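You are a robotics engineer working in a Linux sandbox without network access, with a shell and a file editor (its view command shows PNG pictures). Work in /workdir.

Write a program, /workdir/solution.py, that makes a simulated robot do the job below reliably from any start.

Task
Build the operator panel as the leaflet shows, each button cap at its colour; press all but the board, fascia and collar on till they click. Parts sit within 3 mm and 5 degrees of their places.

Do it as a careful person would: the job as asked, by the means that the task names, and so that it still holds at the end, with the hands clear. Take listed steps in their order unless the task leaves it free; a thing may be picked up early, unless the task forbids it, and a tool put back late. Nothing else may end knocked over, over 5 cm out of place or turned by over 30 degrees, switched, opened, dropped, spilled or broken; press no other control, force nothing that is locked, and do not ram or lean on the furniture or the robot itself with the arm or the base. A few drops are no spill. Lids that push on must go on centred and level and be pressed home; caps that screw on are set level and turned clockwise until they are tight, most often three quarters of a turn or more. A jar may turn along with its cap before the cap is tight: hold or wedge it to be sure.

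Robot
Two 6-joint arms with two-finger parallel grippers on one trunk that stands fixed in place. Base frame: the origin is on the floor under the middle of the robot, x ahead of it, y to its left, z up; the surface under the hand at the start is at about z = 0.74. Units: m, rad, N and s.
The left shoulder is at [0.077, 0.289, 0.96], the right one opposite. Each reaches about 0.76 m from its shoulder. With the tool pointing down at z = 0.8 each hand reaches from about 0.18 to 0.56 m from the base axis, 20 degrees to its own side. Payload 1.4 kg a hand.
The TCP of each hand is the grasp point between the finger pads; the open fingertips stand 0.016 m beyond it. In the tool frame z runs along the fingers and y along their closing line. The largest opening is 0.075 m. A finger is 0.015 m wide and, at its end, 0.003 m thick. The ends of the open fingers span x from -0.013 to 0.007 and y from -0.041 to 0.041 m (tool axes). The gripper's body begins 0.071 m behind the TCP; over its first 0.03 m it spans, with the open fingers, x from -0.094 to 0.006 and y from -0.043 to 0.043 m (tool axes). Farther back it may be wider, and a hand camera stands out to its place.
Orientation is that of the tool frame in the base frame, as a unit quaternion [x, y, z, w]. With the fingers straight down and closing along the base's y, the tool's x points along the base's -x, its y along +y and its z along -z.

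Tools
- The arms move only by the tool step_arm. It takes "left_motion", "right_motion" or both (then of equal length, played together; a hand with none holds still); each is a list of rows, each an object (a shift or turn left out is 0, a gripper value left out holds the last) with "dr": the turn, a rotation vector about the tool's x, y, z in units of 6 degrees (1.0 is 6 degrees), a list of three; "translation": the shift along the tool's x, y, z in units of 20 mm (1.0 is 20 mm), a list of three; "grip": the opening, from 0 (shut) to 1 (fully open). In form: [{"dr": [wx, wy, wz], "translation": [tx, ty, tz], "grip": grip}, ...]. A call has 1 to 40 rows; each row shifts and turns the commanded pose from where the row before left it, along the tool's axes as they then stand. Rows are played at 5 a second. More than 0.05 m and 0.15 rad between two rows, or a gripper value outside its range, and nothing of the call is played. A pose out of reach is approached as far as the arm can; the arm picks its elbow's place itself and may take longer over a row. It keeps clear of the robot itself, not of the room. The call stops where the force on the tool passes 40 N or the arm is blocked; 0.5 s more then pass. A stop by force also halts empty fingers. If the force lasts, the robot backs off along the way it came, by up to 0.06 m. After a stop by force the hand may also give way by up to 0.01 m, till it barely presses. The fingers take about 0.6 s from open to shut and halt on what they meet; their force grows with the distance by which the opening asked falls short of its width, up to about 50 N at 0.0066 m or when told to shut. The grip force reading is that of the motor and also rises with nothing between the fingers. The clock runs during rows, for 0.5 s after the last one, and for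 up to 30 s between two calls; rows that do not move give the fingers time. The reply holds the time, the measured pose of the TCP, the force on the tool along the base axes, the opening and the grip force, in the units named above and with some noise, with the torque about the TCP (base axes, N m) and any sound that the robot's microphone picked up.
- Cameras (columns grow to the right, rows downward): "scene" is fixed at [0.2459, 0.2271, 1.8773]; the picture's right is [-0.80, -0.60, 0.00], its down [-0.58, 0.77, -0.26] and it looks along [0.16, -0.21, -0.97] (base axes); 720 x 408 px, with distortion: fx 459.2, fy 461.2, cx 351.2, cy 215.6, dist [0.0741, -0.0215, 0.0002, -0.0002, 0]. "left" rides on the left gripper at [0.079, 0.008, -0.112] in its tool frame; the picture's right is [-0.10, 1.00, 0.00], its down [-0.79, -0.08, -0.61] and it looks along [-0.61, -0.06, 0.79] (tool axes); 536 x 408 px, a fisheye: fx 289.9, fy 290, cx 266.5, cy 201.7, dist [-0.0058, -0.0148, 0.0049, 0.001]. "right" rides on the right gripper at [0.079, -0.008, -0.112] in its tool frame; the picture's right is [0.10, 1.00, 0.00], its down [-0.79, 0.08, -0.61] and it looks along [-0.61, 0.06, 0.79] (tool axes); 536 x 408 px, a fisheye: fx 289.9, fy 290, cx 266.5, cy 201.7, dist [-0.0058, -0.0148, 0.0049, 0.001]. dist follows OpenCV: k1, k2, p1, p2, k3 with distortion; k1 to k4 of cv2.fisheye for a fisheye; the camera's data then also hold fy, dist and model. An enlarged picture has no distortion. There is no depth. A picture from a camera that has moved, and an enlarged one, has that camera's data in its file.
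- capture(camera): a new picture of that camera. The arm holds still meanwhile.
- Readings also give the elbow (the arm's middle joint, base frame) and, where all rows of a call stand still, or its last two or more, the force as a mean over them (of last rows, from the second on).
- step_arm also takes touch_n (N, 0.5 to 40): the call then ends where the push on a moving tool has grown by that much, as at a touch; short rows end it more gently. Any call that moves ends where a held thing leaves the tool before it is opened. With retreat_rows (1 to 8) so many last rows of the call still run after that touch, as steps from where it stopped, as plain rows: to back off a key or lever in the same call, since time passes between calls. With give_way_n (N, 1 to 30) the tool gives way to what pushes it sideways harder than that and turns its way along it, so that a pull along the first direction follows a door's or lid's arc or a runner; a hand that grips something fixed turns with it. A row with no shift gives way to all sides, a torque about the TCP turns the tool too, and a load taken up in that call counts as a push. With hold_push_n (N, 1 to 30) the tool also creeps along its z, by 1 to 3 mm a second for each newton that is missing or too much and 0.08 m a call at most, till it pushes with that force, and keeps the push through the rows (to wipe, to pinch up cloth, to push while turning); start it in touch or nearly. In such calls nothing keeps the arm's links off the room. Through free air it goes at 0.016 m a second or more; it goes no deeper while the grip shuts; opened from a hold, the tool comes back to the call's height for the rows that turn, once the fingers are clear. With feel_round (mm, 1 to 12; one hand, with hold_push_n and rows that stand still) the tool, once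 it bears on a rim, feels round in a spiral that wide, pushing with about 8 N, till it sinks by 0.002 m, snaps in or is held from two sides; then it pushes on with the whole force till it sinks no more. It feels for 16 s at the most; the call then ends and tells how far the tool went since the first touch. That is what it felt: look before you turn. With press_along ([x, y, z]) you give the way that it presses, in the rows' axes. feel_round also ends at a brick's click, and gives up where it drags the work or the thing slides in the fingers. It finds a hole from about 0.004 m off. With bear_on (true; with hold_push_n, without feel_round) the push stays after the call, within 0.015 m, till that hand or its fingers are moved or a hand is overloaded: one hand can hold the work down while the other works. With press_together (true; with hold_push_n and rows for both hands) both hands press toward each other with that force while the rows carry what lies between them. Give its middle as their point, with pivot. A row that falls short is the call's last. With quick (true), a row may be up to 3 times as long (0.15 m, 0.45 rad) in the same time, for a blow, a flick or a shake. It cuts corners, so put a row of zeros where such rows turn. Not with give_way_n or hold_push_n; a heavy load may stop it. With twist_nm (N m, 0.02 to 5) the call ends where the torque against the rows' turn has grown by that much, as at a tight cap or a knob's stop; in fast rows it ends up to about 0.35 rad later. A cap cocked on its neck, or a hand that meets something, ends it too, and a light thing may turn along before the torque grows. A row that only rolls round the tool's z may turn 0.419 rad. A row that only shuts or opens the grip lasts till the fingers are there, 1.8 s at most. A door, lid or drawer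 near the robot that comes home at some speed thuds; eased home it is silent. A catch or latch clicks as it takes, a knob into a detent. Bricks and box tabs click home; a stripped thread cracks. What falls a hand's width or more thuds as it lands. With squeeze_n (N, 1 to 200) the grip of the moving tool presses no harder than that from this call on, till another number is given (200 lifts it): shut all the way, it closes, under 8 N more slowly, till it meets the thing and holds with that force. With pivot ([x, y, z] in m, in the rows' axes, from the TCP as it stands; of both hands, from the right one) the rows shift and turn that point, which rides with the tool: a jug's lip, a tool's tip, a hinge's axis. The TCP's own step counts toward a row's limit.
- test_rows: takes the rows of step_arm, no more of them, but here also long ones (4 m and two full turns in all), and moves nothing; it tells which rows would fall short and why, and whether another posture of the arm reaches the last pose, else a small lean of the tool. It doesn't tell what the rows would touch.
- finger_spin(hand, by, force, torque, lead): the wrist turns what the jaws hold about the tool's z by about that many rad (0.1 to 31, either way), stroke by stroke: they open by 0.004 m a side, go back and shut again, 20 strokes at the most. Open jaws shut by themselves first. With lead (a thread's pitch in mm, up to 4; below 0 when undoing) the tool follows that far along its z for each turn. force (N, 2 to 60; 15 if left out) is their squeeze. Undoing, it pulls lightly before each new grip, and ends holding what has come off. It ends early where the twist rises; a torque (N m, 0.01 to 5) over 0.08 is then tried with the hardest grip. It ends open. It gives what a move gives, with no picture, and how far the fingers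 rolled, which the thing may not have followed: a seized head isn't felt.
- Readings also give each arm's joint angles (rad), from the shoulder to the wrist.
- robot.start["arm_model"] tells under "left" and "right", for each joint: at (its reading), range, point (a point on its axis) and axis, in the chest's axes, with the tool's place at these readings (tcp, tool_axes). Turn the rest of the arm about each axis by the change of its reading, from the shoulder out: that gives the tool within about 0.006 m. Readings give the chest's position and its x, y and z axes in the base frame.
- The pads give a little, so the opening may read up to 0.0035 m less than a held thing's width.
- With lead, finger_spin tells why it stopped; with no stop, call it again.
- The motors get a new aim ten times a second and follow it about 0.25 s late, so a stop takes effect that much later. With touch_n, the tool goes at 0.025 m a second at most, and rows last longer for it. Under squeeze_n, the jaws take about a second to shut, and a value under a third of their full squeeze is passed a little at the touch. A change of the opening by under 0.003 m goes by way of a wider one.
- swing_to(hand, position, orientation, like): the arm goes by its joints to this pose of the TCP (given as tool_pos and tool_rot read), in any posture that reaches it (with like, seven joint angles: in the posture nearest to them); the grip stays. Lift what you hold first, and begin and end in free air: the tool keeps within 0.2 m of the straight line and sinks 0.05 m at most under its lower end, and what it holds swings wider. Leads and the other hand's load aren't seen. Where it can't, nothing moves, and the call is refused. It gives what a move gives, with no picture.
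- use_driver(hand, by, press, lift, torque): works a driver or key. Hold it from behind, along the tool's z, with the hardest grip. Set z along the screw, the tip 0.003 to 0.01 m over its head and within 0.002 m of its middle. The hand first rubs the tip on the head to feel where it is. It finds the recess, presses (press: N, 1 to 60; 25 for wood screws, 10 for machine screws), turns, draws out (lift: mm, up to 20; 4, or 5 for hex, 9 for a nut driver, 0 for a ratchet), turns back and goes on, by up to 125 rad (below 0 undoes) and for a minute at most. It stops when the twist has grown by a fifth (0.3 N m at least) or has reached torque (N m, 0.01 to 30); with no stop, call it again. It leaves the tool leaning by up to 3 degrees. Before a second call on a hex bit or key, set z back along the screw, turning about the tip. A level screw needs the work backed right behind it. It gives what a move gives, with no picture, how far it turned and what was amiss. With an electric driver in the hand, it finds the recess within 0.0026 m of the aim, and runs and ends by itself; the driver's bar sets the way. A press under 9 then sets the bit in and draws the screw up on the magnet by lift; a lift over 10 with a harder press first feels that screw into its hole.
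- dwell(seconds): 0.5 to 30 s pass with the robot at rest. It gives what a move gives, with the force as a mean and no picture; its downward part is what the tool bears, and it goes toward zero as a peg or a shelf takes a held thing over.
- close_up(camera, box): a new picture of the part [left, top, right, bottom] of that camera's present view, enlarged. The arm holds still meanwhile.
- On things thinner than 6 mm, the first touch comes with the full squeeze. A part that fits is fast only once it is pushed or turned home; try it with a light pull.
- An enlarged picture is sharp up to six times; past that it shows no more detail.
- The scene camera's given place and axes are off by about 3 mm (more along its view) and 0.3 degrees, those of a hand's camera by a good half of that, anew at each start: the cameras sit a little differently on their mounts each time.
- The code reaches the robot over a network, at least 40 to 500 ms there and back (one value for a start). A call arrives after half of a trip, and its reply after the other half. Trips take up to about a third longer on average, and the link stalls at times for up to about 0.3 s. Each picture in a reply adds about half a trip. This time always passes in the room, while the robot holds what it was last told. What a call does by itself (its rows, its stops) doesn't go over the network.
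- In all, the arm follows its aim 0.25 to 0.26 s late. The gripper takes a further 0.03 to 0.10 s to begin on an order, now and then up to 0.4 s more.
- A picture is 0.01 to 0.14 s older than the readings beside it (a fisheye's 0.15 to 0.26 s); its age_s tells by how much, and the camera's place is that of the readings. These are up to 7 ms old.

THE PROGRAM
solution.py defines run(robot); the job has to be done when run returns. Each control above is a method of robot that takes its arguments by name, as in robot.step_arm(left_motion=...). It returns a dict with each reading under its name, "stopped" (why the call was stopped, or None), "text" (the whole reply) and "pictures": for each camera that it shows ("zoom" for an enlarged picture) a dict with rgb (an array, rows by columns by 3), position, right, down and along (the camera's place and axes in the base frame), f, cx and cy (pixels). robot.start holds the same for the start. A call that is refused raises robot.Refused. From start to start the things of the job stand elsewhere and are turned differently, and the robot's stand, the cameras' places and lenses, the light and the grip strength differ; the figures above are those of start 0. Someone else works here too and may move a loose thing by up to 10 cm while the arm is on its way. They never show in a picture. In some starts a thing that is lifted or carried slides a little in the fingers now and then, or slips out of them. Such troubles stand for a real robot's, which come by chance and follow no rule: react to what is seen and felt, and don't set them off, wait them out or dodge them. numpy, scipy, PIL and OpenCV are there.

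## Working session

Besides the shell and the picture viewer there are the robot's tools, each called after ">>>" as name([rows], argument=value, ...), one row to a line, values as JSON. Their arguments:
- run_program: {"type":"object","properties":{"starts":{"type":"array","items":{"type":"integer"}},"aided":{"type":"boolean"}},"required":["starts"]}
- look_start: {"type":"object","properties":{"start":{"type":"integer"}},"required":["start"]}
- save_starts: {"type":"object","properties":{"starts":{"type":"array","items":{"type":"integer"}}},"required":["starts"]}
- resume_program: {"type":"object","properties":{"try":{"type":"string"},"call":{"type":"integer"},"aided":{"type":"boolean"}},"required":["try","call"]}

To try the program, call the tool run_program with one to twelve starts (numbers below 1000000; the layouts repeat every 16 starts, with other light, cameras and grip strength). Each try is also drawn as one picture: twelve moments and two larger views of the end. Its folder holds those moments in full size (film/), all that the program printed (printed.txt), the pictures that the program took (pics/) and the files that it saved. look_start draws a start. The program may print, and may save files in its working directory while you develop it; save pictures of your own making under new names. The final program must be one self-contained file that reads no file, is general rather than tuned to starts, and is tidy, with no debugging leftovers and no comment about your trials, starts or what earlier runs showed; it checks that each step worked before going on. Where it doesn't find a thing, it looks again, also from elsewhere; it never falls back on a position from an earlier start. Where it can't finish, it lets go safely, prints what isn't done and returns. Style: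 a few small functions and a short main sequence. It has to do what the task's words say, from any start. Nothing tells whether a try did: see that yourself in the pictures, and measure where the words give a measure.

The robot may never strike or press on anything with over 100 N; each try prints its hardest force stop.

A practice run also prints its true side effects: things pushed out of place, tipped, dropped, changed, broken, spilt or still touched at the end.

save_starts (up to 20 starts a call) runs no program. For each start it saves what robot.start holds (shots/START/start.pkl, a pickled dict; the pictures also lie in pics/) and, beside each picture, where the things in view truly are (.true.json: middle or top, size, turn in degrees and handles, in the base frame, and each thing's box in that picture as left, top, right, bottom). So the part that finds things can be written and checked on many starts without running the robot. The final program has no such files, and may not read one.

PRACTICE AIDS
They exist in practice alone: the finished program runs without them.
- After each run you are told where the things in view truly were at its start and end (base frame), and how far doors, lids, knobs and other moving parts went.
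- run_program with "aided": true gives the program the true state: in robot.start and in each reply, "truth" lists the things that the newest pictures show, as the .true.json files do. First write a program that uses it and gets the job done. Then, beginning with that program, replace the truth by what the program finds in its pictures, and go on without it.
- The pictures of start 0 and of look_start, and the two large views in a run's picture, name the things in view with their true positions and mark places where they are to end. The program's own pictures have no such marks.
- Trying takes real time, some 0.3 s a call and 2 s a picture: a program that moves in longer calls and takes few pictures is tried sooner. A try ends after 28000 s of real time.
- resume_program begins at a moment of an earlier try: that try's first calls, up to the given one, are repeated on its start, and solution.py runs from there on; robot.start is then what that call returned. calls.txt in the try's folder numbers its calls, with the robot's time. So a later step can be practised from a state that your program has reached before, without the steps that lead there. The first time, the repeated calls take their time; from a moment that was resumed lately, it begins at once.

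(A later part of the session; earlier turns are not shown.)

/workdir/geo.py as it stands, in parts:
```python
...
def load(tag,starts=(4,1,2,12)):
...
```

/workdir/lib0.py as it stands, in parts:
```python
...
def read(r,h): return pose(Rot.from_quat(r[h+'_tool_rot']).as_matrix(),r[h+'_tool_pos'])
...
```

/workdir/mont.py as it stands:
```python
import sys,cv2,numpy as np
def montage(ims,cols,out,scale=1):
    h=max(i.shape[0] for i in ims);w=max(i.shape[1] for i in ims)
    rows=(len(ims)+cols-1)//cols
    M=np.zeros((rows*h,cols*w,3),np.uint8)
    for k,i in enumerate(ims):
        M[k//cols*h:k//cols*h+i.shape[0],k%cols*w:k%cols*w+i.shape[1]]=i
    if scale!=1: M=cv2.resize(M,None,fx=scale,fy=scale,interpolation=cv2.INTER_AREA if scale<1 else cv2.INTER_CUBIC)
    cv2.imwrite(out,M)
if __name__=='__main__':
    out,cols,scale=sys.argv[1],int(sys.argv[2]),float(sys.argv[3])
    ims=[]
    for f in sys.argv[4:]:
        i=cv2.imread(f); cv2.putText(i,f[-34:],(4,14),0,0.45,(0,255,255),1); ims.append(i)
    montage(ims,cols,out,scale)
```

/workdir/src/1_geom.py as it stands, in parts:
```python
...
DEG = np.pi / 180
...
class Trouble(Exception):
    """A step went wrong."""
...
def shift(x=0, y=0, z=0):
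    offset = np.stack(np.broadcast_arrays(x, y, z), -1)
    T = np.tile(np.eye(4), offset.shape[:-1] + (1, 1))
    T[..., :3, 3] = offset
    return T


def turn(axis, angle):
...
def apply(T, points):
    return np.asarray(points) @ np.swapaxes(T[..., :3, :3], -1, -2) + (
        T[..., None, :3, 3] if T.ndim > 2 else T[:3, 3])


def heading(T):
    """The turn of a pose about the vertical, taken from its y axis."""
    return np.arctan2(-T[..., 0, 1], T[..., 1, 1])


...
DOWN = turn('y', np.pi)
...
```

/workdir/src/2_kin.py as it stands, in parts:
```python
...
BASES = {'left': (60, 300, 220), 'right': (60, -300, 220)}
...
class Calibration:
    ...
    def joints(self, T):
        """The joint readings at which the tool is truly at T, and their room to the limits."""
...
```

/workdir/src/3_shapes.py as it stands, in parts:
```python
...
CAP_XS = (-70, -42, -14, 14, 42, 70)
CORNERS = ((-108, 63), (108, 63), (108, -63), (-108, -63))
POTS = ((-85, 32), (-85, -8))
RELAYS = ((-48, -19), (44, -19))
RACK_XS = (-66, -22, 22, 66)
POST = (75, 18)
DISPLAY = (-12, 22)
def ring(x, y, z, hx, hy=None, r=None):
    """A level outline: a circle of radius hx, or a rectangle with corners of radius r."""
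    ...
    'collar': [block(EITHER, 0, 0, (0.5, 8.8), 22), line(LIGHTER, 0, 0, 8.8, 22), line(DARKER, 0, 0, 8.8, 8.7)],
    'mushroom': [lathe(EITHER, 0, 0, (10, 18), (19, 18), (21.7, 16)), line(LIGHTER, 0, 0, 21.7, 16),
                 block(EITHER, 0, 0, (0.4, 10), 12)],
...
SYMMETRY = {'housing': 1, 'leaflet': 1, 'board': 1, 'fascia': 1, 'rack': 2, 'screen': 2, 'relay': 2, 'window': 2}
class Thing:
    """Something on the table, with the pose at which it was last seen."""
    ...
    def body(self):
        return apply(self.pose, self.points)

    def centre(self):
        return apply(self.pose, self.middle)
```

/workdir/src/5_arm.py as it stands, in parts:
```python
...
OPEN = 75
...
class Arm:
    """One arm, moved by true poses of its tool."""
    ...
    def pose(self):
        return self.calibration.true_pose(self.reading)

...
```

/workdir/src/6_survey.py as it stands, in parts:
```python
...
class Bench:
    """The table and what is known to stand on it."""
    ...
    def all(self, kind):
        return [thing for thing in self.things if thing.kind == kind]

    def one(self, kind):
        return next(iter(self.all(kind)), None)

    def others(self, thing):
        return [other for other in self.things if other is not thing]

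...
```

```bash
cd /workdir; cat > src/7_plan.py <<'E'

# ---------------------------------------------------------------- planning

# A grip: its middle (x, y), the height of the fingertips, the turn of the closing line from
# the part's y axis in degrees, the width between the fingers, and a cost.
GRIPS = {
    'board': [*[(x, -47, 27, 90, 34, 0) for x in (-56, -28, 0, 28, 56)],
              *[(*POST, 31, yaw, 15.4, 0.3) for yaw in range(0, 180, 30)],
              (-85, 12, 27, 0, 46.8, 0.3)],
    'fascia': [(-85, 22, 6, 90, 70, 0.2), *[(x, 57.5, 6, 0, 35, 0) for x in (-26, -12, 2)]],
    'screen': [(0, 0, 5, 0, 30, 0), (0, 0, 5, 90, 72, 0.8)],
    'relay': [(0, 0, low, yaw, width, low / 60) for low in (6, 10) for yaw, width in ((0, 18), (90, 22))],
    'rivet': [(0, 0, 17.5, 0, 14, 0)],
    'window': [(0, 0, 7.8, 0, 48, 0)],
    'cap': [(0, 0, 5, 0, 18, 0)],
    'knob': [(0, 0, 5, 0, 22, 0)],
    'collar': [(0, 0, 2, 0, 44, 0)],
    'mushroom': [(0, 0, 9, 0, 36, 0)],
}
PITCHES = np.arange(-10, 61, 5) * DEG
PAD = shift(z=10)
PLAY = 7
TRANSFER = 1.5
GRID_ORIGIN, GRID_SIZE = np.array([0, -750]), np.array([1200, 1600])


def hand_points(gap):
    """Points on the hand's outside, about gap apart, and the finger that each moves with."""
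    finger = []
    for z in np.arange(16, -62, -gap * 0.7):
        back = np.interp(-z, (-16, 0, 11, 23, 54), (-6, -18, -30, -44, -100))
        thick = np.interp(-z, (-16, 0, 11, 45, 66), (2.2, 5, 7.5, 20, 32))
        finger += [(x, y, z) for x in np.linspace(6, back, 2 + int((6 - back) / gap / (1 + (z < -20))))
                   for y in np.linspace(0, thick, 2 + int(thick / gap / 1.5))]
    palm = [(x, y, -56) for x in np.linspace(16, -114, 2 + int(80 / gap)) for y in np.linspace(-52, 52, 2 + int(60 / gap))]
    wrist = [(x, y, z) for x, z in ((16, -100), (-114, -100), (-5, -200), (-83, -200)) for y in (-45, 0, 45)]
    camera = [(88 + 22 * np.cos(a), y, -120 + 22 * np.sin(a))
              for a in np.linspace(-0.6, 2.4, 2 + int(30 / gap)) for y in np.linspace(-26, 26, 2 + int(40 / gap))]
    points = np.r_[finger, np.multiply(finger, (1, -1, 1)), palm, wrist, camera]
    sides = np.repeat([1, -1, 0], [len(finger), len(finger), len(points) - 2 * len(finger)])
    return points, np.outer(sides, (0, 0.5, 0))


FINE_HAND, COARSE_HAND = hand_points(6), hand_points(30)


def underside(thing, margin):
    """Points over the footprint of a thing and a margin round it."""
    hx, hy = thing.size[:2] / 2 + margin
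    x, y = np.meshgrid(np.linspace(-hx, hx, 2 + int(hx / 5)), np.linspace(-hy, hy, 2 + int(hy / 5)))
    return np.c_[x.ravel(), y.ravel(), np.full(x.size, 0.5)]


class Relief:
    """The heights of what stands on the table, with the small loose parts kept apart."""

    def __init__(self, bench, things):
        self.small = [thing for thing in things if thing.loose and thing.size[0] < 100]
        self.fixed, self.low = np.ones(GRID_SIZE, np.float32), np.zeros(GRID_SIZE, np.float32)
        self.owner = np.zeros(GRID_SIZE, np.int32)
        self.paint(self.fixed, bench.edge, 0, 0)
        self.fixed[:135] = 400
        solids = [apply(thing.pose, solid) for thing in things if thing not in self.small for solid in thing.solids]
        for solid in sorted(solids, key=lambda solid: solid[:, 2].max()):
            self.paint(self.fixed, solid, solid[:, 2].max(), 1)
        for k, thing in enumerate(self.small):
            self.paint(self.low, thing.body(), thing.body()[:, 2].max() + 4, 4)
            self.paint(self.owner, thing.body(), 1 << k, 4)

    @staticmethod
    def paint(layer, points, value, margin):
        outline = cv2.convexHull((points[:, :2] - GRID_ORIGIN)[:, ::-1].round().astype(np.int32))
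        cv2.fillConvexPoly(layer, outline, float(value))
        if margin:
            cv2.polylines(layer, [outline], True, float(value), 2 * margin)

    def clash(self, points):
        """For sets of points: whether they hit something fixed, and a bit for each small part hit."""
        i, j = np.moveaxis(np.clip(points[..., :2] - GRID_ORIGIN + 0.5, 0, GRID_SIZE - 1).astype(np.int32), -1, 0)
        z = points[..., 2]
        return (z < self.fixed[i, j]).any(-1), np.bitwise_or.reduce(self.owner[i, j] * (z < self.low[i, j]), -1)

    def cost(self, points):
        hit, bits = self.clash(points)
        return np.where(hit, np.inf, TRANSFER * np.bitwise_count(bits))

    def in_the_way(self, points):
        bits = self.clash(points)[1]
        return [thing for k, thing in enumerate(self.small) if bits >> k & 1]


class Grasp:
    """Ways to hold a part: tool poses in the part's frame, openings to come with, and costs."""

    def __init__(self, tool, width, cost):
        self.tool, self.width, self.cost = tool, width, cost
        self.opening = np.minimum(width + PLAY, OPEN)

    def __getitem__(self, k):
        return Grasp(self.tool[k], self.width[k], self.cost[k])

    def hand(self, poses, model=FINE_HAND):
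        points, spread = model
        return apply(poses, points + spread * np.asarray(self.opening)[..., None, None])


def grasps_of(thing):
    flips = (0, 180) if SYMMETRY.get(thing.kind) == 1 else (0,)
    x, y, low, yaw, width, cost, flip, pitch = np.array(
        [(*grip, flip, pitch) for grip in GRIPS[thing.kind] for flip in flips for pitch in PITCHES]).T
    z = low + 6 * np.cos(pitch) + 5.5 * abs(np.sin(pitch))
    tool = shift(x, y, z) @ turn('z', (yaw + flip) * DEG) @ turn('y', -pitch) @ DOWN @ inv(PAD)
    grasps = Grasp(tool, width, cost + 0.7 * (pitch - 0.2) ** 2)
    points = grasps.hand(tool)[:, :, None]
    return grasps[~((points > thing.boxes[:, 0]) & (points < thing.boxes[:, 1])).all(-1).any((1, 2))]


def turns_of(thing, count=24):
    """The turns that leave a part as it was."""
    count = SYMMETRY.get(thing.kind, count)
    return turn('z', np.arange(count) * 2 * np.pi / count)


def reach_costs(arm, relief, poses, grasps, fine):
    """The cost of having the hand in each grasp (last axis) at each pose of the part."""
    tools = poses[..., None, :, :] @ grasps.tool
    q, room = arm.calibration.joints(tools)
    costs = np.where(room > 0.03, 2 * np.maximum(0.35 - room, 0) + 0.15 * (q[..., 4:] ** 2).sum(-1), np.inf)
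    index = np.nonzero(np.isfinite(costs))
    for first in range(0, len(index[0]), 2000):
        part = tuple(axis[first:first + 2000] for axis in index)
        points = grasps[part[-1]].hand(tools[part], FINE_HAND if fine else COARSE_HAND)
        costs[part] += relief.cost(points)
        if fine:
            costs[part] += np.where(arm.calibration.joints(shift(z=45) @ tools[part])[1] > 0, 0, np.inf)
            for way in ((3, 0, 0), (-3, 0, 0), (0, 3, 0), (0, -3, 0)):
                costs[part] += 0.25 * (relief.cost(points + way) > 0)
    return costs


def resting_places(bench, relief, thing):
    """Poses in which a part can be set down for a while, and their costs."""
    if thing.kind == 'rivet':
        poses = bench.one('rack').pose @ shift(np.array(RACK_XS), 0, 2.5)
        return poses, relief.cost(apply(poses, ring(0, 0, 20, 5)))
    big = thing.size[0] > 100
    yaws = [0] if thing.round else np.arange(0, 360 / SYMMETRY[thing.kind], 20)
    x, y, yaw = (a.ravel() for a in np.meshgrid(np.arange(200, 680, 24), np.arange(-420, 540, 24), yaws))
    poses = shift(x, y) @ turn('z', yaw * DEG)
    poses = poses[np.isfinite(relief.cost(apply(poses, ring(0, 0, 0.5, *thing.size[:2] / 2 + 8))))]
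    costs = relief.cost(apply(poses, underside(thing, 8 if big else 16)))
    costs += norm(poses[:, :2, 3] - bench.one('housing').pose[:2, 3], axis=1) / 1000
    keep = np.argsort(costs, kind='stable')[:min(np.isfinite(costs).sum(), 4000)]
    keep = keep[::1 + len(keep) // (2000 if big else 700)]
    return poses[keep], costs[keep]


class Transfer:
    """One arm takes a part in some grasp from where it is to a pose."""

    def __init__(self, arm, grasp, pose, final, blockers):
        self.arm, self.grasp, self.pose, self.final, self.blockers = arm, grasp, pose, final, blockers


def plan(bench, arms, thing, goal, keep_free=()):
    """The next transfer that brings a part nearer to a goal, or out of the way if there is none."""
    relief = Relief(bench, [*bench.others(thing), *keep_free])
    grasps, turns = grasps_of(thing), turns_of(thing)

    def costs_at(poses, fine=True):
        turned = poses[..., None, :, :] @ (turns if fine else turns_of(thing, 8))
        return np.stack([reach_costs(arm, relief, turned, grasps, fine) for arm in arms], -2)

    def transfer(pose, final):
        there = costs_at(pose)
        total = start + there.min(0)
        a, k = np.unravel_index(total.argmin(), total.shape)
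        tools = np.array([thing.pose @ turns[here[:, a, k].argmin()], pose @ turns[there[:, a, k].argmin()]])
        points = [*grasps[k].hand(tools @ grasps.tool[k]), apply(pose, underside(thing, 8))[:0 if final else None]]
        return total.min(), Transfer(arms[a], grasps[k], pose, final, relief.in_the_way(np.vstack(points)))

    here = costs_at(thing.pose)
    start = here.min(0) + grasps.cost
    best = (np.inf, None) if goal is None else transfer(goal, True)
    if best[0] > TRANSFER + 0.5 and np.isfinite(start).any():
        places, place_costs = resting_places(bench, relief, thing)
        rough = np.concatenate([costs_at(part, False).min(1) for part in np.array_split(places, 1 + len(places) // 100)])
        onward = place_costs
        if goal is not None:
            value = end = costs_at(goal).min(0) + grasps.cost
            for _ in range(3):
                onward = place_costs + TRANSFER + (rough + value).min((1, 2))
                after, value = value, np.minimum(end, (rough + onward[:, None, None]).min(0) + grasps.cost)
        totals = (start + rough).min((1, 2)) + onward
        for n in np.argsort(totals)[:40]:
            if totals[n] < best[0] - 0.1:
                cost, step = transfer(places[n], False)
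                cost += place_costs[n] + (0 if goal is None else TRANSFER + (costs_at(places[n]).min(0) + after).min())
                best = min(best, (cost, step), key=lambda option: option[0])
    if not np.isfinite(best[0]):
        raise Trouble(f'no way was found to move the {thing}')
    return best[1]

E
cat > t5.py <<'E'
from dv import *
import time
HC=[(.53,.045),(.42,.13),(.58,.04),(.485,.05),(.41,.09),(.52,.05),(.59,-.02),(.52,.05),(.455,.08),(.55,.05),(.48,.13),(.53,0),(.50,.14),(.62,.12),(.49,.19),(.54,.11)]
def seats(B):
    H=B.one('housing').pose;b=H@shift(z=9.6);f=H@shift(z=33)
    return [('board',b),('screen',b@shift(*DISPLAY,9.7))]+[('relay',b@shift(*p,5.6)) for p in RELAYS]+[('fascia',f)]+[('rivet',f@shift(*p,-2.5)) for p in CORNERS]+[('window',f@shift(*DISPLAY,7))]+[('cap',b@shift(x,-47,37.5)) for x in CAP_XS]+[('knob',b@shift(*p,37.5)) for p in POTS]+[('collar',f@shift(*POST,13)),('mushroom',f@shift(*POST,22))]
def layout(s):
    class R: start=pickle.load(open(f'shots/{s}/start.pkl','rb'))
    arms=[Arm(R,h) for h in BASES];H=Thing('housing',shift(*np.multiply(HC[s],1000))@turn('z',-np.pi/2));B=Bench(H);seen={}
    for f in glob.glob(f'runs/*_start{s}/printed.txt')[:0]: pass
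    d=pickle.load(open(glob.glob(f'runs/00[67]_start{s}/data.pkl')[0],'rb'))
    L=[t for p in [d['start']]+[r for k,r in d['log']] for t in p.get('truth',[])]+json.load(open(f'shots/{s}/pics/000_scene.true.json'))['things']
    for t in L: seen[t['name'],tuple(t['centre'])]=t
    for t in seen.values():
        k=t['name'].split()[-1];B.things.append(Thing(k,shift(*np.multiply(t['centre'][:2],1000))@turn('z',t['yaw']*DEG),t['name'].split()[0]))
    x0=H.pose[0,3]-240;B.edge=np.float32([[x0,-500],[x0,700],[900,700],[900,-500]])
    B.things+=[Thing('rack',H.pose@shift(y=-153)),Thing('leaflet',H.pose@shift(0,215 if s else 155))]
    return arms,B
def desc(t,st):
    g=st.grasp.tool;return '%s%s p%.0f w%.0f'%(st.arm.side[0],'!' if st.final else '(%.0f,%.0f,%.0f)'%(*st.pose[:2,3],heading(st.pose)/DEG),np.degrees(np.arccos(-g[2,2])),st.grasp.width)
def simulate(arms,B):
    out=[];n=0
    for kind,goal in seats(B):
        c=[t for t in B.all(kind) if t.loose]
        if not c: continue
        t=min(c,key=lambda t:norm(t.centre()-goal[:3,3]));txt=[]
        try:
            for _ in range(12):
                st=plan(B,arms,t,goal);n+=1
                if st.blockers:
                    o=st.blockers[0];ph=Thing(t.kind,st.pose);ph.loose=False;s2=plan(B,arms,o,None,[ph]);o.pose=s2.pose;txt.append(f'[{o.kind}]');continue
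                txt.append(desc(t,st));t.pose=st.pose
                if st.final: break
            else: txt.append('LOOP')
        except Trouble as e: txt.append('FAIL')
        t.pose=goal;t.loose=False
        if len(txt)>1 or txt[0]=='FAIL' or kind in('window','screen','board'): out.append(kind+':'+' '.join(txt))
    return n,out
if __name__=='__main__':
  for s in map(int,sys.argv[1:]):
    arms,B=layout(s);t0=time.time();n,out=simulate(arms,B)
    print(s,len(B.things),n,'%.0fs'%(time.time()-t0),' | '.join(out),flush=True)
E
(python t5.py 0 1 2 3 4 5 6 7 > /tmp/o1 2>&1 &  python t5.py 8 9 10 11 12 13 14 15 >/tmp/o2 2>&1; wait); cat /tmp/o1 /tmp/o2
```

```text
0 19 17 3s board:l! p10 w34 | screen:l! p30 w30 | relay:FAIL | fascia:r(512,-228,-0) p35 w35 l! p50 w35 | rivet:r(377,23,-90) p40 w14 l! p20 w14 | window:l! p35 w48
1 19 16 2s board:l! p10 w34 | screen:l! p5 w30 | window:l! p10 w48
2 19 15 3s board:l! p25 w34 | screen:l! p35 w72 | relay:FAIL | fascia:r(584,-180,-0) p35 w70 l(608,420,-40) p50 w35 l! p25 w70 | rivet:FAIL | window:FAIL
3 19 17 3s board:l! p15 w34 | screen:l! p10 w30 | fascia:r(536,-180,-0) p10 w35 l! p45 w35 | window:l! p10 w48
4 19 16 2s board:l! p10 w34 | screen:l! p5 w30 | window:l! p0 w48
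5 19 16 3s board:l! p10 w47 | screen:l! p25 w30 | fascia:FAIL | window:l! p25 w48
6 19 16 4s board:l(608,324,-120) p15 w15 l! p20 w34 | screen:l! p45 w72 | relay:FAIL | relay:l(392,12,100) p5 w22 r! p25 w22 | fascia:[cap] r! p50 w70 | rivet:FAIL | window:FAIL
7 19 16 3s board:l! p40 w15 | screen:FAIL | fascia:r(560,-180,-0) p30 w70 l! p45 w35 | window:l! p25 w48
8 19 15 2s board:l! p10 w34 | screen:l! p0 w30 | rivet:FAIL | window:l! p5 w48
9 19 16 2s board:l! p25 w34 | screen:l! p25 w72 | fascia:FAIL | window:l! p40 w48
10 19 17 3s board:l! p25 w34 | screen:l! p5 w30 | fascia:r(536,-156,-100) p25 w70 l! p45 w70 | window:l! p5 w48
11 19 15 2s board:l! p10 w34 | screen:r! p45 w30 | relay:FAIL | window:l! p40 w48
12 19 16 2s board:l! p10 w34 | screen:l! p5 w30 | window:l! p5 w48
13 19 15 2s board:l! p40 w34 | screen:l! p35 w72 | fascia:FAIL | window:FAIL
14 19 16 2s board:l! p10 w34 | screen:l! p5 w30 | window:l! p0 w48
15 19 16 3s board:l! p15 w34 | screen:l! p25 w30 | fascia:FAIL | window:l! p30 w48
```

```bash
cd /workdir; cat >> t5.py <<'E'
def why(B,arms,t,goal):
    rel=Relief(B,B.others(t));G=grasps_of(t);tu=turns_of(t);o=[]
    class Free:
        cost=staticmethod(lambda p:np.zeros(p.shape[:-2]))
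    for name,P in(('start',t.pose),('end',goal)):
        for a in arms:
            c=reach_costs(a,rel,P@tu,G,True).min(0);c0=reach_costs(a,Free,P@tu,G,True).min(0)
            f=lambda c:' '.join('w%.0f:%d..%d'%(w,*np.percentile([np.degrees(np.arccos(-g[2,2])).round() for g in G.tool[np.isfinite(c)&(G.width==w)]],[0,100])) for w in np.unique(G.width[np.isfinite(c)]))
            o.append(f'   {name} {a.side[0]} ok[{f(c)}] reach[{f(c0)}]')
    print(t.kind,t.pose[:2,3].round(),'%.0f'%(heading(t.pose)/DEG),'->',goal[:2,3].round());print('\n'.join(o))
E
python - <<'E'
import re
s=open('/workdir/t5.py').read()
i=s.index("if __name__");j=s.index("def why")
s=s[:i]+s[j:]+s[i:j]
s=s.replace("except Trouble as e: txt.append('FAIL')","except Trouble as e: txt.append('FAIL');why(B,arms,t,goal)")
open('/workdir/t5.py','w').write(s)
E
python t5.py 0 2 5 6 7 8 13 | cut -c1-170
```

```text
relay [636.  43.] 2 -> [511.  93.]
   start l ok[] reach[w18:40..60]
   start r ok[] reach[w18:50..60]
   end l ok[w18:0..45 w22:5..35] reach[w18:0..60 w22:5..60]
   end r ok[w18:40..40 w22:35..35] reach[w18:40..60 w22:35..60]
0 19 17 3s board:l! p10 w34 | screen:l! p30 w30 | relay:FAIL | fascia:r(512,-228,-0) p35 w35 l! p50 w35 | rivet:r(377,23,-90) p40 w14 l! p20 w14 | window:l! p35 w48
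relay [705. 183.] 35 -> [561.  88.]
   start l ok[] reach[w18:55..60 w22:55..60]
   start r ok[] reach[]
   end l ok[w18:25..45 w22:20..35] reach[w18:5..60 w22:20..60]
   end r ok[] reach[w18:55..60 w22:45..60]
rivet [690.  22.] -2 -> [643. -68.]
   start l ok[] reach[w14:50..60]
   start r ok[] reach[w14:55..60]
   end l ok[] reach[w14:50..60]
   end r ok[w14:35..60] reach[w14:35..60]
window [490. 307.] 35 -> [602.  52.]
   start l ok[w48:0..50] reach[w48:0..60]
   start r ok[] reach[]
   end l ok[] reach[]
   end r ok[] reach[]
2 19 15 3s board:l! p25 w34 | screen:l! p35 w72 | relay:FAIL | fascia:r(584,-180,-0) p35 w70 l(608,420,-40) p50 w35 l! p25 w70 | rivet:FAIL | window:FAIL
fascia [ 647. -313.] 11 -> [520.  50.]
   start l ok[] reach[]
   start r ok[w35:20..50 w70:0..50] reach[w35:20..60 w70:0..60]
   end l ok[w35:40..60 w70:10..55] reach[w35:40..60 w70:10..60]
   end r ok[w35:60..60 w70:55..55] reach[w35:60..60 w70:55..60]
5 19 16 3s board:l! p10 w47 | screen:l! p25 w30 | fascia:FAIL | window:l! p25 w48
relay [460.  22.] -121 -> [571.  28.]
   start l ok[] reach[w18:0..60 w22:5..60]
   start r ok[] reach[w18:10..60 w22:0..60]
   end l ok[w18:40..45 w22:25..35] reach[w18:40..60 w22:25..60]
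   end r ok[w22:35..35] reach[w18:50..60 w22:35..60]
rivet [714.  23.] 127 -> [653.  88.]
   start l ok[] reach[w14:55..60]
   start r ok[] reach[]
   end l ok[w14:40..60] reach[w14:40..60]
   end r ok[] reach[w14:55..60]
window [443. 167.] 175 -> [612.  -8.]
   start l ok[w48:0..50] reach[w48:0..60]
   start r ok[w48:45..50] reach[w48:45..60]
   end l ok[] reach[]
   end r ok[] reach[]
6 19 16 5s board:l(608,324,-120) p15 w15 l! p20 w34 | screen:l! p45 w72 | relay:FAIL | relay:l(392,12,100) p5 w22 r! p25 w22 | fascia:[cap] r! p50 w70 | rivet:FAIL | wind
screen [660. 134.] -99 -> [542.  62.]
   start l ok[] reach[w72:35..60]
   start r ok[] reach[]
   end l ok[w30:0..55 w72:15..50] reach[w30:0..60 w72:15..60]
   end r ok[w30:45..55 w72:35..50] reach[w30:45..60 w72:35..60]
7 19 16 3s board:l! p40 w15 | screen:FAIL | fascia:r(560,-180,-0) p30 w70 l! p45 w35 | window:l! p25 w48
rivet [311.  92.] 159 -> [518. 188.]
   start l ok[] reach[w14:0..60]
   start r ok[] reach[w14:0..60]
   end l ok[w14:0..60] reach[w14:0..60]
   end r ok[w14:45..50] reach[w14:45..60]
8 19 15 2s board:l! p10 w34 | screen:l! p0 w30 | rivet:FAIL | window:l! p5 w48
fascia [ 688. -140.] 74 -> [620. 120.]
   start l ok[] reach[]
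   start r ok[w35:40..50 w70:30..50] reach[w35:40..60 w70:30..60]
   end l ok[w70:30..55] reach[w70:30..60]
   end r ok[] reach[]
window [426. 388.] 102 -> [642. 132.]
   start l ok[w48:0..50] reach[w48:0..50]
   start r ok[] reach[]
   end l ok[] reach[]
   end r ok[] reach[]
13 19 15 3s board:l! p40 w34 | screen:l! p35 w72 | fascia:FAIL | window:FAIL
```

```bash
cd /workdir && ls && wc -l src/* && cat src/1_geom.py src/2_kin.py src/3_shapes.py
```

```text
build.py
dv.py
fit0.py
geo.pkl
geo.py
hooks.py
lib0.py
mont.py
old
pics
rect.py
runs
shots
solution.py
src
start0
t1.py
t2.py
t3.py
t4.py
t5.py
topv.py
v
x
   82 src/1_geom.py
   91 src/2_kin.py
  126 src/3_shapes.py
  232 src/4_vision.py
  104 src/5_arm.py
  209 src/6_survey.py
  203 src/7_plan.py
 1047 total
"""Builds the operator panel with two arms and their hand cameras.

Lengths are in millimetres, angles in radians, heights from the table top. A pose is a
4 x 4 matrix. A part's own frame has its origin under its middle, x to the operator's
right and y away from the operator.
"""
from copy import copy
from functools import cached_property

import cv2
import numpy as np
from numpy.linalg import inv, norm
from scipy.optimize import least_squares
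from scipy.spatial.transform import Rotation

DEG = np.pi / 180
TABLE = np.array([0, 0, 740])


class Trouble(Exception):
    """A step went wrong."""


# ---------------------------------------------------------------- poses

def shift(x=0, y=0, z=0):
    offset = np.stack(np.broadcast_arrays(x, y, z), -1)
    T = np.tile(np.eye(4), offset.shape[:-1] + (1, 1))
    T[..., :3, 3] = offset
    return T


def turn(axis, angle):
    i, j = {'x': (1, 2), 'y': (2, 0), 'z': (0, 1)}[axis]
    T = np.tile(np.eye(4), np.shape(angle) + (1, 1))
    T[..., i, i] = T[..., j, j] = np.cos(angle)
    T[..., j, i] = np.sin(angle)
    T[..., i, j] = -T[..., j, i]
    return T


def twist(v):
    """The pose of a shift and a rotation vector."""
    T = shift(*v[:3])
    T[:3, :3] = Rotation.from_rotvec(v[3:]).as_matrix()
    return T


def untwist(T):
    return np.concatenate([T[..., :3, 3], Rotation.from_matrix(T[..., :3, :3]).as_rotvec()], -1)


def apply(T, points):
    return np.asarray(points) @ np.swapaxes(T[..., :3, :3], -1, -2) + (
        T[..., None, :3, 3] if T.ndim > 2 else T[:3, 3])


def heading(T):
    """The turn of a pose about the vertical, taken from its y axis."""
    return np.arctan2(-T[..., 0, 1], T[..., 1, 1])


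def tilt(T):
    return np.arccos(np.clip(T[..., 2, 2], -1, 1))


def wrap(angle):
    return (angle + np.pi) % (2 * np.pi) - np.pi


def level(T, z=0):
    """The upright pose at height z under a pose."""
    return shift(T[0, 3], T[1, 3], z) @ turn('z', heading(T))


DOWN = turn('y', np.pi)


def aim(point, yaw, pitch):
    """A tool pose with a level closing line; pitch leans the fingers forward."""
    return shift(*point) @ turn('z', yaw) @ turn('y', -pitch) @ DOWN


# ---------------------------------------------------------------- arm kinematics

BASES = {'left': (60, 300, 220), 'right': (60, -300, 220)}
UPPER, FORE, KINK = 264, np.hypot(245, 60), np.arctan2(60, 245)
WRIST = shift(-44, 0, -166.3)
LOW = np.array([-2.2, -1.536, KINK, -1.536, -1.536, -2.059])
HIGH = np.array([2.2, 2.059, 3.054, 1.536, 1.536, 2.059])


def forward(q):
    """The tool pose, from the arm's base, for joint angles."""
    a, b, c, d, e, f = np.moveaxis(q, -1, 0)
    return (turn('z', a) @ shift(20) @ turn('y', b) @ shift(z=UPPER) @ turn('y', c - np.pi / 2)
            @ shift(245, 0, 60) @ turn('y', d - np.pi / 2) @ shift(z=-74) @ turn('x', e)
            @ turn('z', f) @ DOWN @ inv(WRIST))


def inverse(T):
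    """Joint angles for a tool pose; out of reach, the elbow's angle is past its limit."""
    x, y, z = np.moveaxis((T @ WRIST)[..., :3, 3], -1, 0)
    a = np.arctan2(y, x)
    M = turn('z', -a) @ T @ DOWN
    lean = np.arctan2(M[..., 0, 2], M[..., 2, 2])
    r, z = np.hypot(x, y) - 20 + 74 * np.sin(lean), z + 74 * np.cos(lean)
    cosine = (r * r + z * z - UPPER ** 2 - FORE ** 2) / (2 * UPPER * FORE)
    bend = np.arccos(np.clip(cosine, -1, 1)) - np.maximum(cosine - 1, 0) * 10
    b = np.arctan2(r, z) - np.arctan2(FORE * np.sin(bend), UPPER + FORE * np.cos(bend))
    return np.stack([a, b, bend + KINK, lean + np.pi - b - bend - KINK,
                     -np.arcsin(np.clip(M[..., 1, 2], -1, 1)),
                     np.arctan2(M[..., 1, 0], M[..., 1, 1])], -1)


def weight_torques(q):
    """What the arm's weight puts on each joint, up to a factor."""
    _, b, c, d, e, _ = np.moveaxis(q, -1, 0)
    hand = np.sin(b + c + d) * np.cos(e)
    fore = 0.392 * np.sin(b + c) - 0.096 * np.cos(b + c) + 0.12 * hand
    return np.stack([0 * b, 0.58 * np.sin(b) + fore, fore, hand,
                     -np.cos(b + c + d) * np.sin(e), 0 * b], -1)


class Calibration:
    """Links the readings of an arm to where its tool truly is.

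    The terms are joint offsets, sag per joint, the pose of the base and that of the tool.
    """
    SPREAD = np.array([0.05] * 6 + [0.04] * 6 + [30, 30, 10, 0.015, 0.015, 0.07]
                      + [1, 1, 1.5, 0.006, 0.006, 0.006])

    def __init__(self, side):
        self.base = shift(*BASES[side])
        self.terms = np.zeros(len(self.SPREAD))
        self.sights = []

    def parts(self, terms):
        return terms[:6], terms[6:12], self.base @ twist(terms[12:18]), twist(terms[18:])

    def true_pose(self, reading, terms=None):
        offset, sag, base, tool = self.parts(self.terms if terms is None else terms)
        q = inverse(inv(self.base) @ reading)
        return base @ forward(q + offset + sag * weight_torques(q)) @ tool

    def joints(self, T):
        """The joint readings at which the tool is truly at T, and their room to the limits."""
        offset, sag, base, tool = self.parts(self.terms)
        q = true = inverse(inv(base) @ T @ inv(tool))
        for _ in range(3):
            q = true - offset - sag * weight_torques(q)
        room = np.minimum(q - LOW, HIGH - q)
        room[..., 2] = np.minimum(room[..., 2], true[..., 2] - KINK) - 0.2
        return q, room.min(-1)

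    def reading(self, T):
        return self.base @ forward(self.joints(T)[0])

    def learn(self, reading, seen, landmark, covariance):
        """Refits the terms after a landmark of known pose was seen from the tool."""
        floor = np.diag(np.square([0.3, 0.3, 0.3, 0.002, 0.002, 0.002]))
        whiten = np.linalg.cholesky(inv(covariance + floor)).T
        self.sights.append((reading, seen, inv(landmark), whiten))
        readings, seens, homes, whitens = map(np.array, zip(*self.sights))

        def misfit(scaled):
            error = untwist(homes @ self.true_pose(readings, scaled * self.SPREAD) @ seens)
            return np.r_[(whitens @ error[..., None]).ravel(), scaled]

        best = least_squares(misfit, self.terms / self.SPREAD, loss='soft_l1', f_scale=2,
                             diff_step=1e-4, max_nfev=15)
        self.terms = best.x * self.SPREAD


# ---------------------------------------------------------------- shapes

DARKER, EITHER, LIGHTER, UNSEEN = -1, 0, 1, None
CAP_XS = (-70, -42, -14, 14, 42, 70)
CORNERS = ((-108, 63), (108, 63), (108, -63), (-108, -63))
POTS = ((-85, 32), (-85, -8))
RELAYS = ((-48, -19), (44, -19))
RACK_XS = (-66, -22, 22, 66)
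POST = (75, 18)
DISPLAY = (-12, 22)


def ring(x, y, z, hx, hy=None, r=None):
    """A level outline: a circle of radius hx, or a rectangle with corners of radius r."""
    hy, r = (hx, hx) if hy is None else (hy, r or 0)
    angle = (np.arange(4)[:, None] + np.linspace(0, 1, 9 if r > 1 else 2)) * np.pi / 2
    sx, sy = np.array([[1, -1, -1, 1], [1, 1, -1, -1]])[..., None]
    return np.stack([x + sx * (hx - r) + r * np.cos(angle), y + sy * (hy - r) + r * np.sin(angle),
                     z + 0 * angle], -1).reshape(-1, 3)


def line(shade, *outline):
    """A visible outline, with the shade of its inside against its outside."""
    return ring(*outline), shade, False


def block(shade, x, y, heights, *size):
    """A solid prism. It shows its silhouette and hides what lies behind it."""
    return np.vstack([ring(x, y, z, *size) for z in heights]), shade, True


def lathe(shade, x, y, *profile):
    """A convex solid of revolution through (height, radius) pairs."""
    return np.vstack([ring(x, y, z, r) for z, r in profile]), shade, True


def frame(heights, hx, hy, x0, x1, y0, y1):
    """Four solid bars between a rectangle and an opening in it."""
    spans = ((-hx, x0, -hy, hy), (x1, hx, -hy, hy), (x0, x1, -hy, y0), (x0, x1, y1, hy))
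    return [block(UNSEEN, (a + b) / 2, (c + d) / 2, heights, (b - a) / 2, (d - c) / 2)
            for a, b, c, d in spans]


def silhouette(solid):
    """The outline of a solid that is hollow or made of other pieces."""
    return solid[0], solid[1], False


SHAPES = {
    'housing': [
        silhouette(block(EITHER, 0, 0, (0.6, 38), 120, 75, 5)),
        line(LIGHTER, 0, 0, 38, 120, 75, 5), line(DARKER, 0, 0, 38, 117, 72, 1),
        *frame((0, 38), 120, 75, -117, 117, -72, 72), block(UNSEEN, 0, 0, (0, 3), 117, 72),
        *[piece for x, y in CORNERS for piece in (
            line(LIGHTER, x, y, 38, 8), line(DARKER, x, y, 38, 3), block(UNSEEN, x, y, (0, 37.5), 7))],
        *[line(EITHER, x, y, 9.6, 4.7) for x, y in ((-88, 52), (0, 52), (88, 52), (0, -52))],
        *[lathe(EITHER, x, -52, (9.6, 2), (17.6, 2), (19.6, 0.8)) for x in (-88, 88)]],
    'rack': [
        block(EITHER, 0, 0, (0.6, 18), 90, 14, 3), line(LIGHTER, 0, 0, 18, 90, 14, 3),
        *[line(DARKER, x, 0, 18, 3.45) for x in RACK_XS]],
    'leaflet': [
        (np.array([[x, y, z] for x in (-200, 200) for y, z in ((0, 0.6), (131, 312))]), EITHER, False),
        *[block(UNSEEN, 0, 110 + z / 5, (z, z + 24), 200, 110 - z / 5) for z in range(0, 312, 24)]],
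    'board': [
        block(EITHER, 0, 0, (0, 2), 98, 64, 1.5),
        *[line(EITHER, x, -52, 2, 2.9) for x in (-88, 88)],
        *[piece for x in CAP_XS for piece in (
            block(EITHER, x, -47, (2, 8.9), 6, 6),
            lathe(LIGHTER, x, -47, (8.9, 3), (44.4, 3), (46, 1.4)))],
        *[piece for x, y in POTS for piece in (
            block(EITHER, x, y, (2, 10.7), 7, 7),
            lathe(EITHER, x, y, (10.7, 3.4), (44.4, 3.4), (46, 1.8)))],
        block(EITHER, *POST, (2, 19.6), 12, 12),
        lathe(EITHER, *POST, (19.6, 7.7), (52, 7.7), (54, 5.7)),
        block(EITHER, -2, -18, (2, 22), 15, 10.5), block(EITHER, 50, 55, (2, 12.7), 20, 5),
        block(EITHER, *DISPLAY, (2, 9.7), 33, 13), block(UNSEEN, *DISPLAY, (9.7, 16), 28, 8.5),
        *[piece for x, y in RELAYS for piece in (
            block(EITHER, x, y, (2, 5.6), 11, 9), line(LIGHTER, x, y, 13.6, 5.5, 3.5),
            block(UNSEEN, x, y, (5.6, 13), 6, 4))]],
    'fascia': [
        silhouette(block(DARKER, 0, 0, (5, 13), 120, 75, 5)),
        *frame((5, 13), 120, 75, -50, 26, 4, 40),
        line(EITHER, *DISPLAY, 13, 38, 18), line(EITHER, *POST, 13, 9.1),
        *[line(DARKER, x, y, 13, 3.5) for x, y in CORNERS],
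        *[line(EITHER, x, y, 13, 4.2) for x, y in POTS],
        *[piece for x in CAP_XS for piece in (
            line(DARKER, x, -47, 13, 4), line(LIGHTER, x, -68.6, 13, 9.3, 1.8))]],
    'screen': [block(EITHER, 0, 0, (0.3, 15.5), 36, 15, 1), line(EITHER, 0, 0, 15.5, 34, 13)],
    'relay': [block(EITHER, 0, 0, (0.5, 18.5), 11, 9, 1.2), line(LIGHTER, 0, 0, 18.5, 10.9, 8.9, 1.2)],
    'rivet': [lathe(EITHER, 0, 0, (15.5, 6.7), (16, 7), (24.8, 7), (26, 5.8)), line(LIGHTER, 0, 0, 26, 5.8),
              lathe(EITHER, 0, 0, (0.3, 2), (1.5, 2.65), (15.5, 2.65))],
    'window': [block(EITHER, 0, 0, (6, 14.5), 44, 24, 3), line(LIGHTER, 0, 0, 14.5, 44, 24, 3),
               line(DARKER, 0, 0, 14.5, 34, 14), block(UNSEEN, 0, 0, (0, 6), 37, 17)],
    'cap': [lathe(EITHER, 0, 0, (0.3, 9), (14.7, 9), (16, 8)), line(LIGHTER, 0, 0, 16, 8)],
    'knob': [lathe(EITHER, 0, 0, (0.4, 10.9), (16.6, 10.9), (17.8, 10)), line(EITHER, 0, 0, 17.8, 10)],
    'collar': [block(EITHER, 0, 0, (0.5, 8.8), 22), line(LIGHTER, 0, 0, 8.8, 22), line(DARKER, 0, 0, 8.8, 8.7)],
    'mushroom': [lathe(EITHER, 0, 0, (10, 18), (19, 18), (21.7, 16)), line(LIGHTER, 0, 0, 21.7, 16),
                 block(EITHER, 0, 0, (0.4, 10), 12)],
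}
SYMMETRY = {'housing': 1, 'leaflet': 1, 'board': 1, 'fascia': 1, 'rack': 2, 'screen': 2, 'relay': 2, 'window': 2}


class Thing:
    """Something on the table, with the pose at which it was last seen."""

    def __init__(self, kind, pose, colour=None):
        self.kind, self.pose, self.colour = kind, pose, colour
        self.pieces = SHAPES[kind]
        self.solids = [points for points, _, solid in self.pieces if solid]
        self.points = np.vstack(self.solids)
        self.boxes = np.array([[points.min(0), points.max(0)] for points in self.solids])
        self.size = self.points.max(0) * [2, 2, 1]
        self.middle = np.array([0, 0, self.size[2] / 2])
        self.round = kind not in SYMMETRY
        self.loose = kind not in ('housing', 'rack', 'leaflet')

    def __str__(self):
        return f'{self.colour} cap' if self.kind == 'cap' else self.kind

    def body(self):
        return apply(self.pose, self.points)

    def centre(self):
        return apply(self.pose, self.middle)
```

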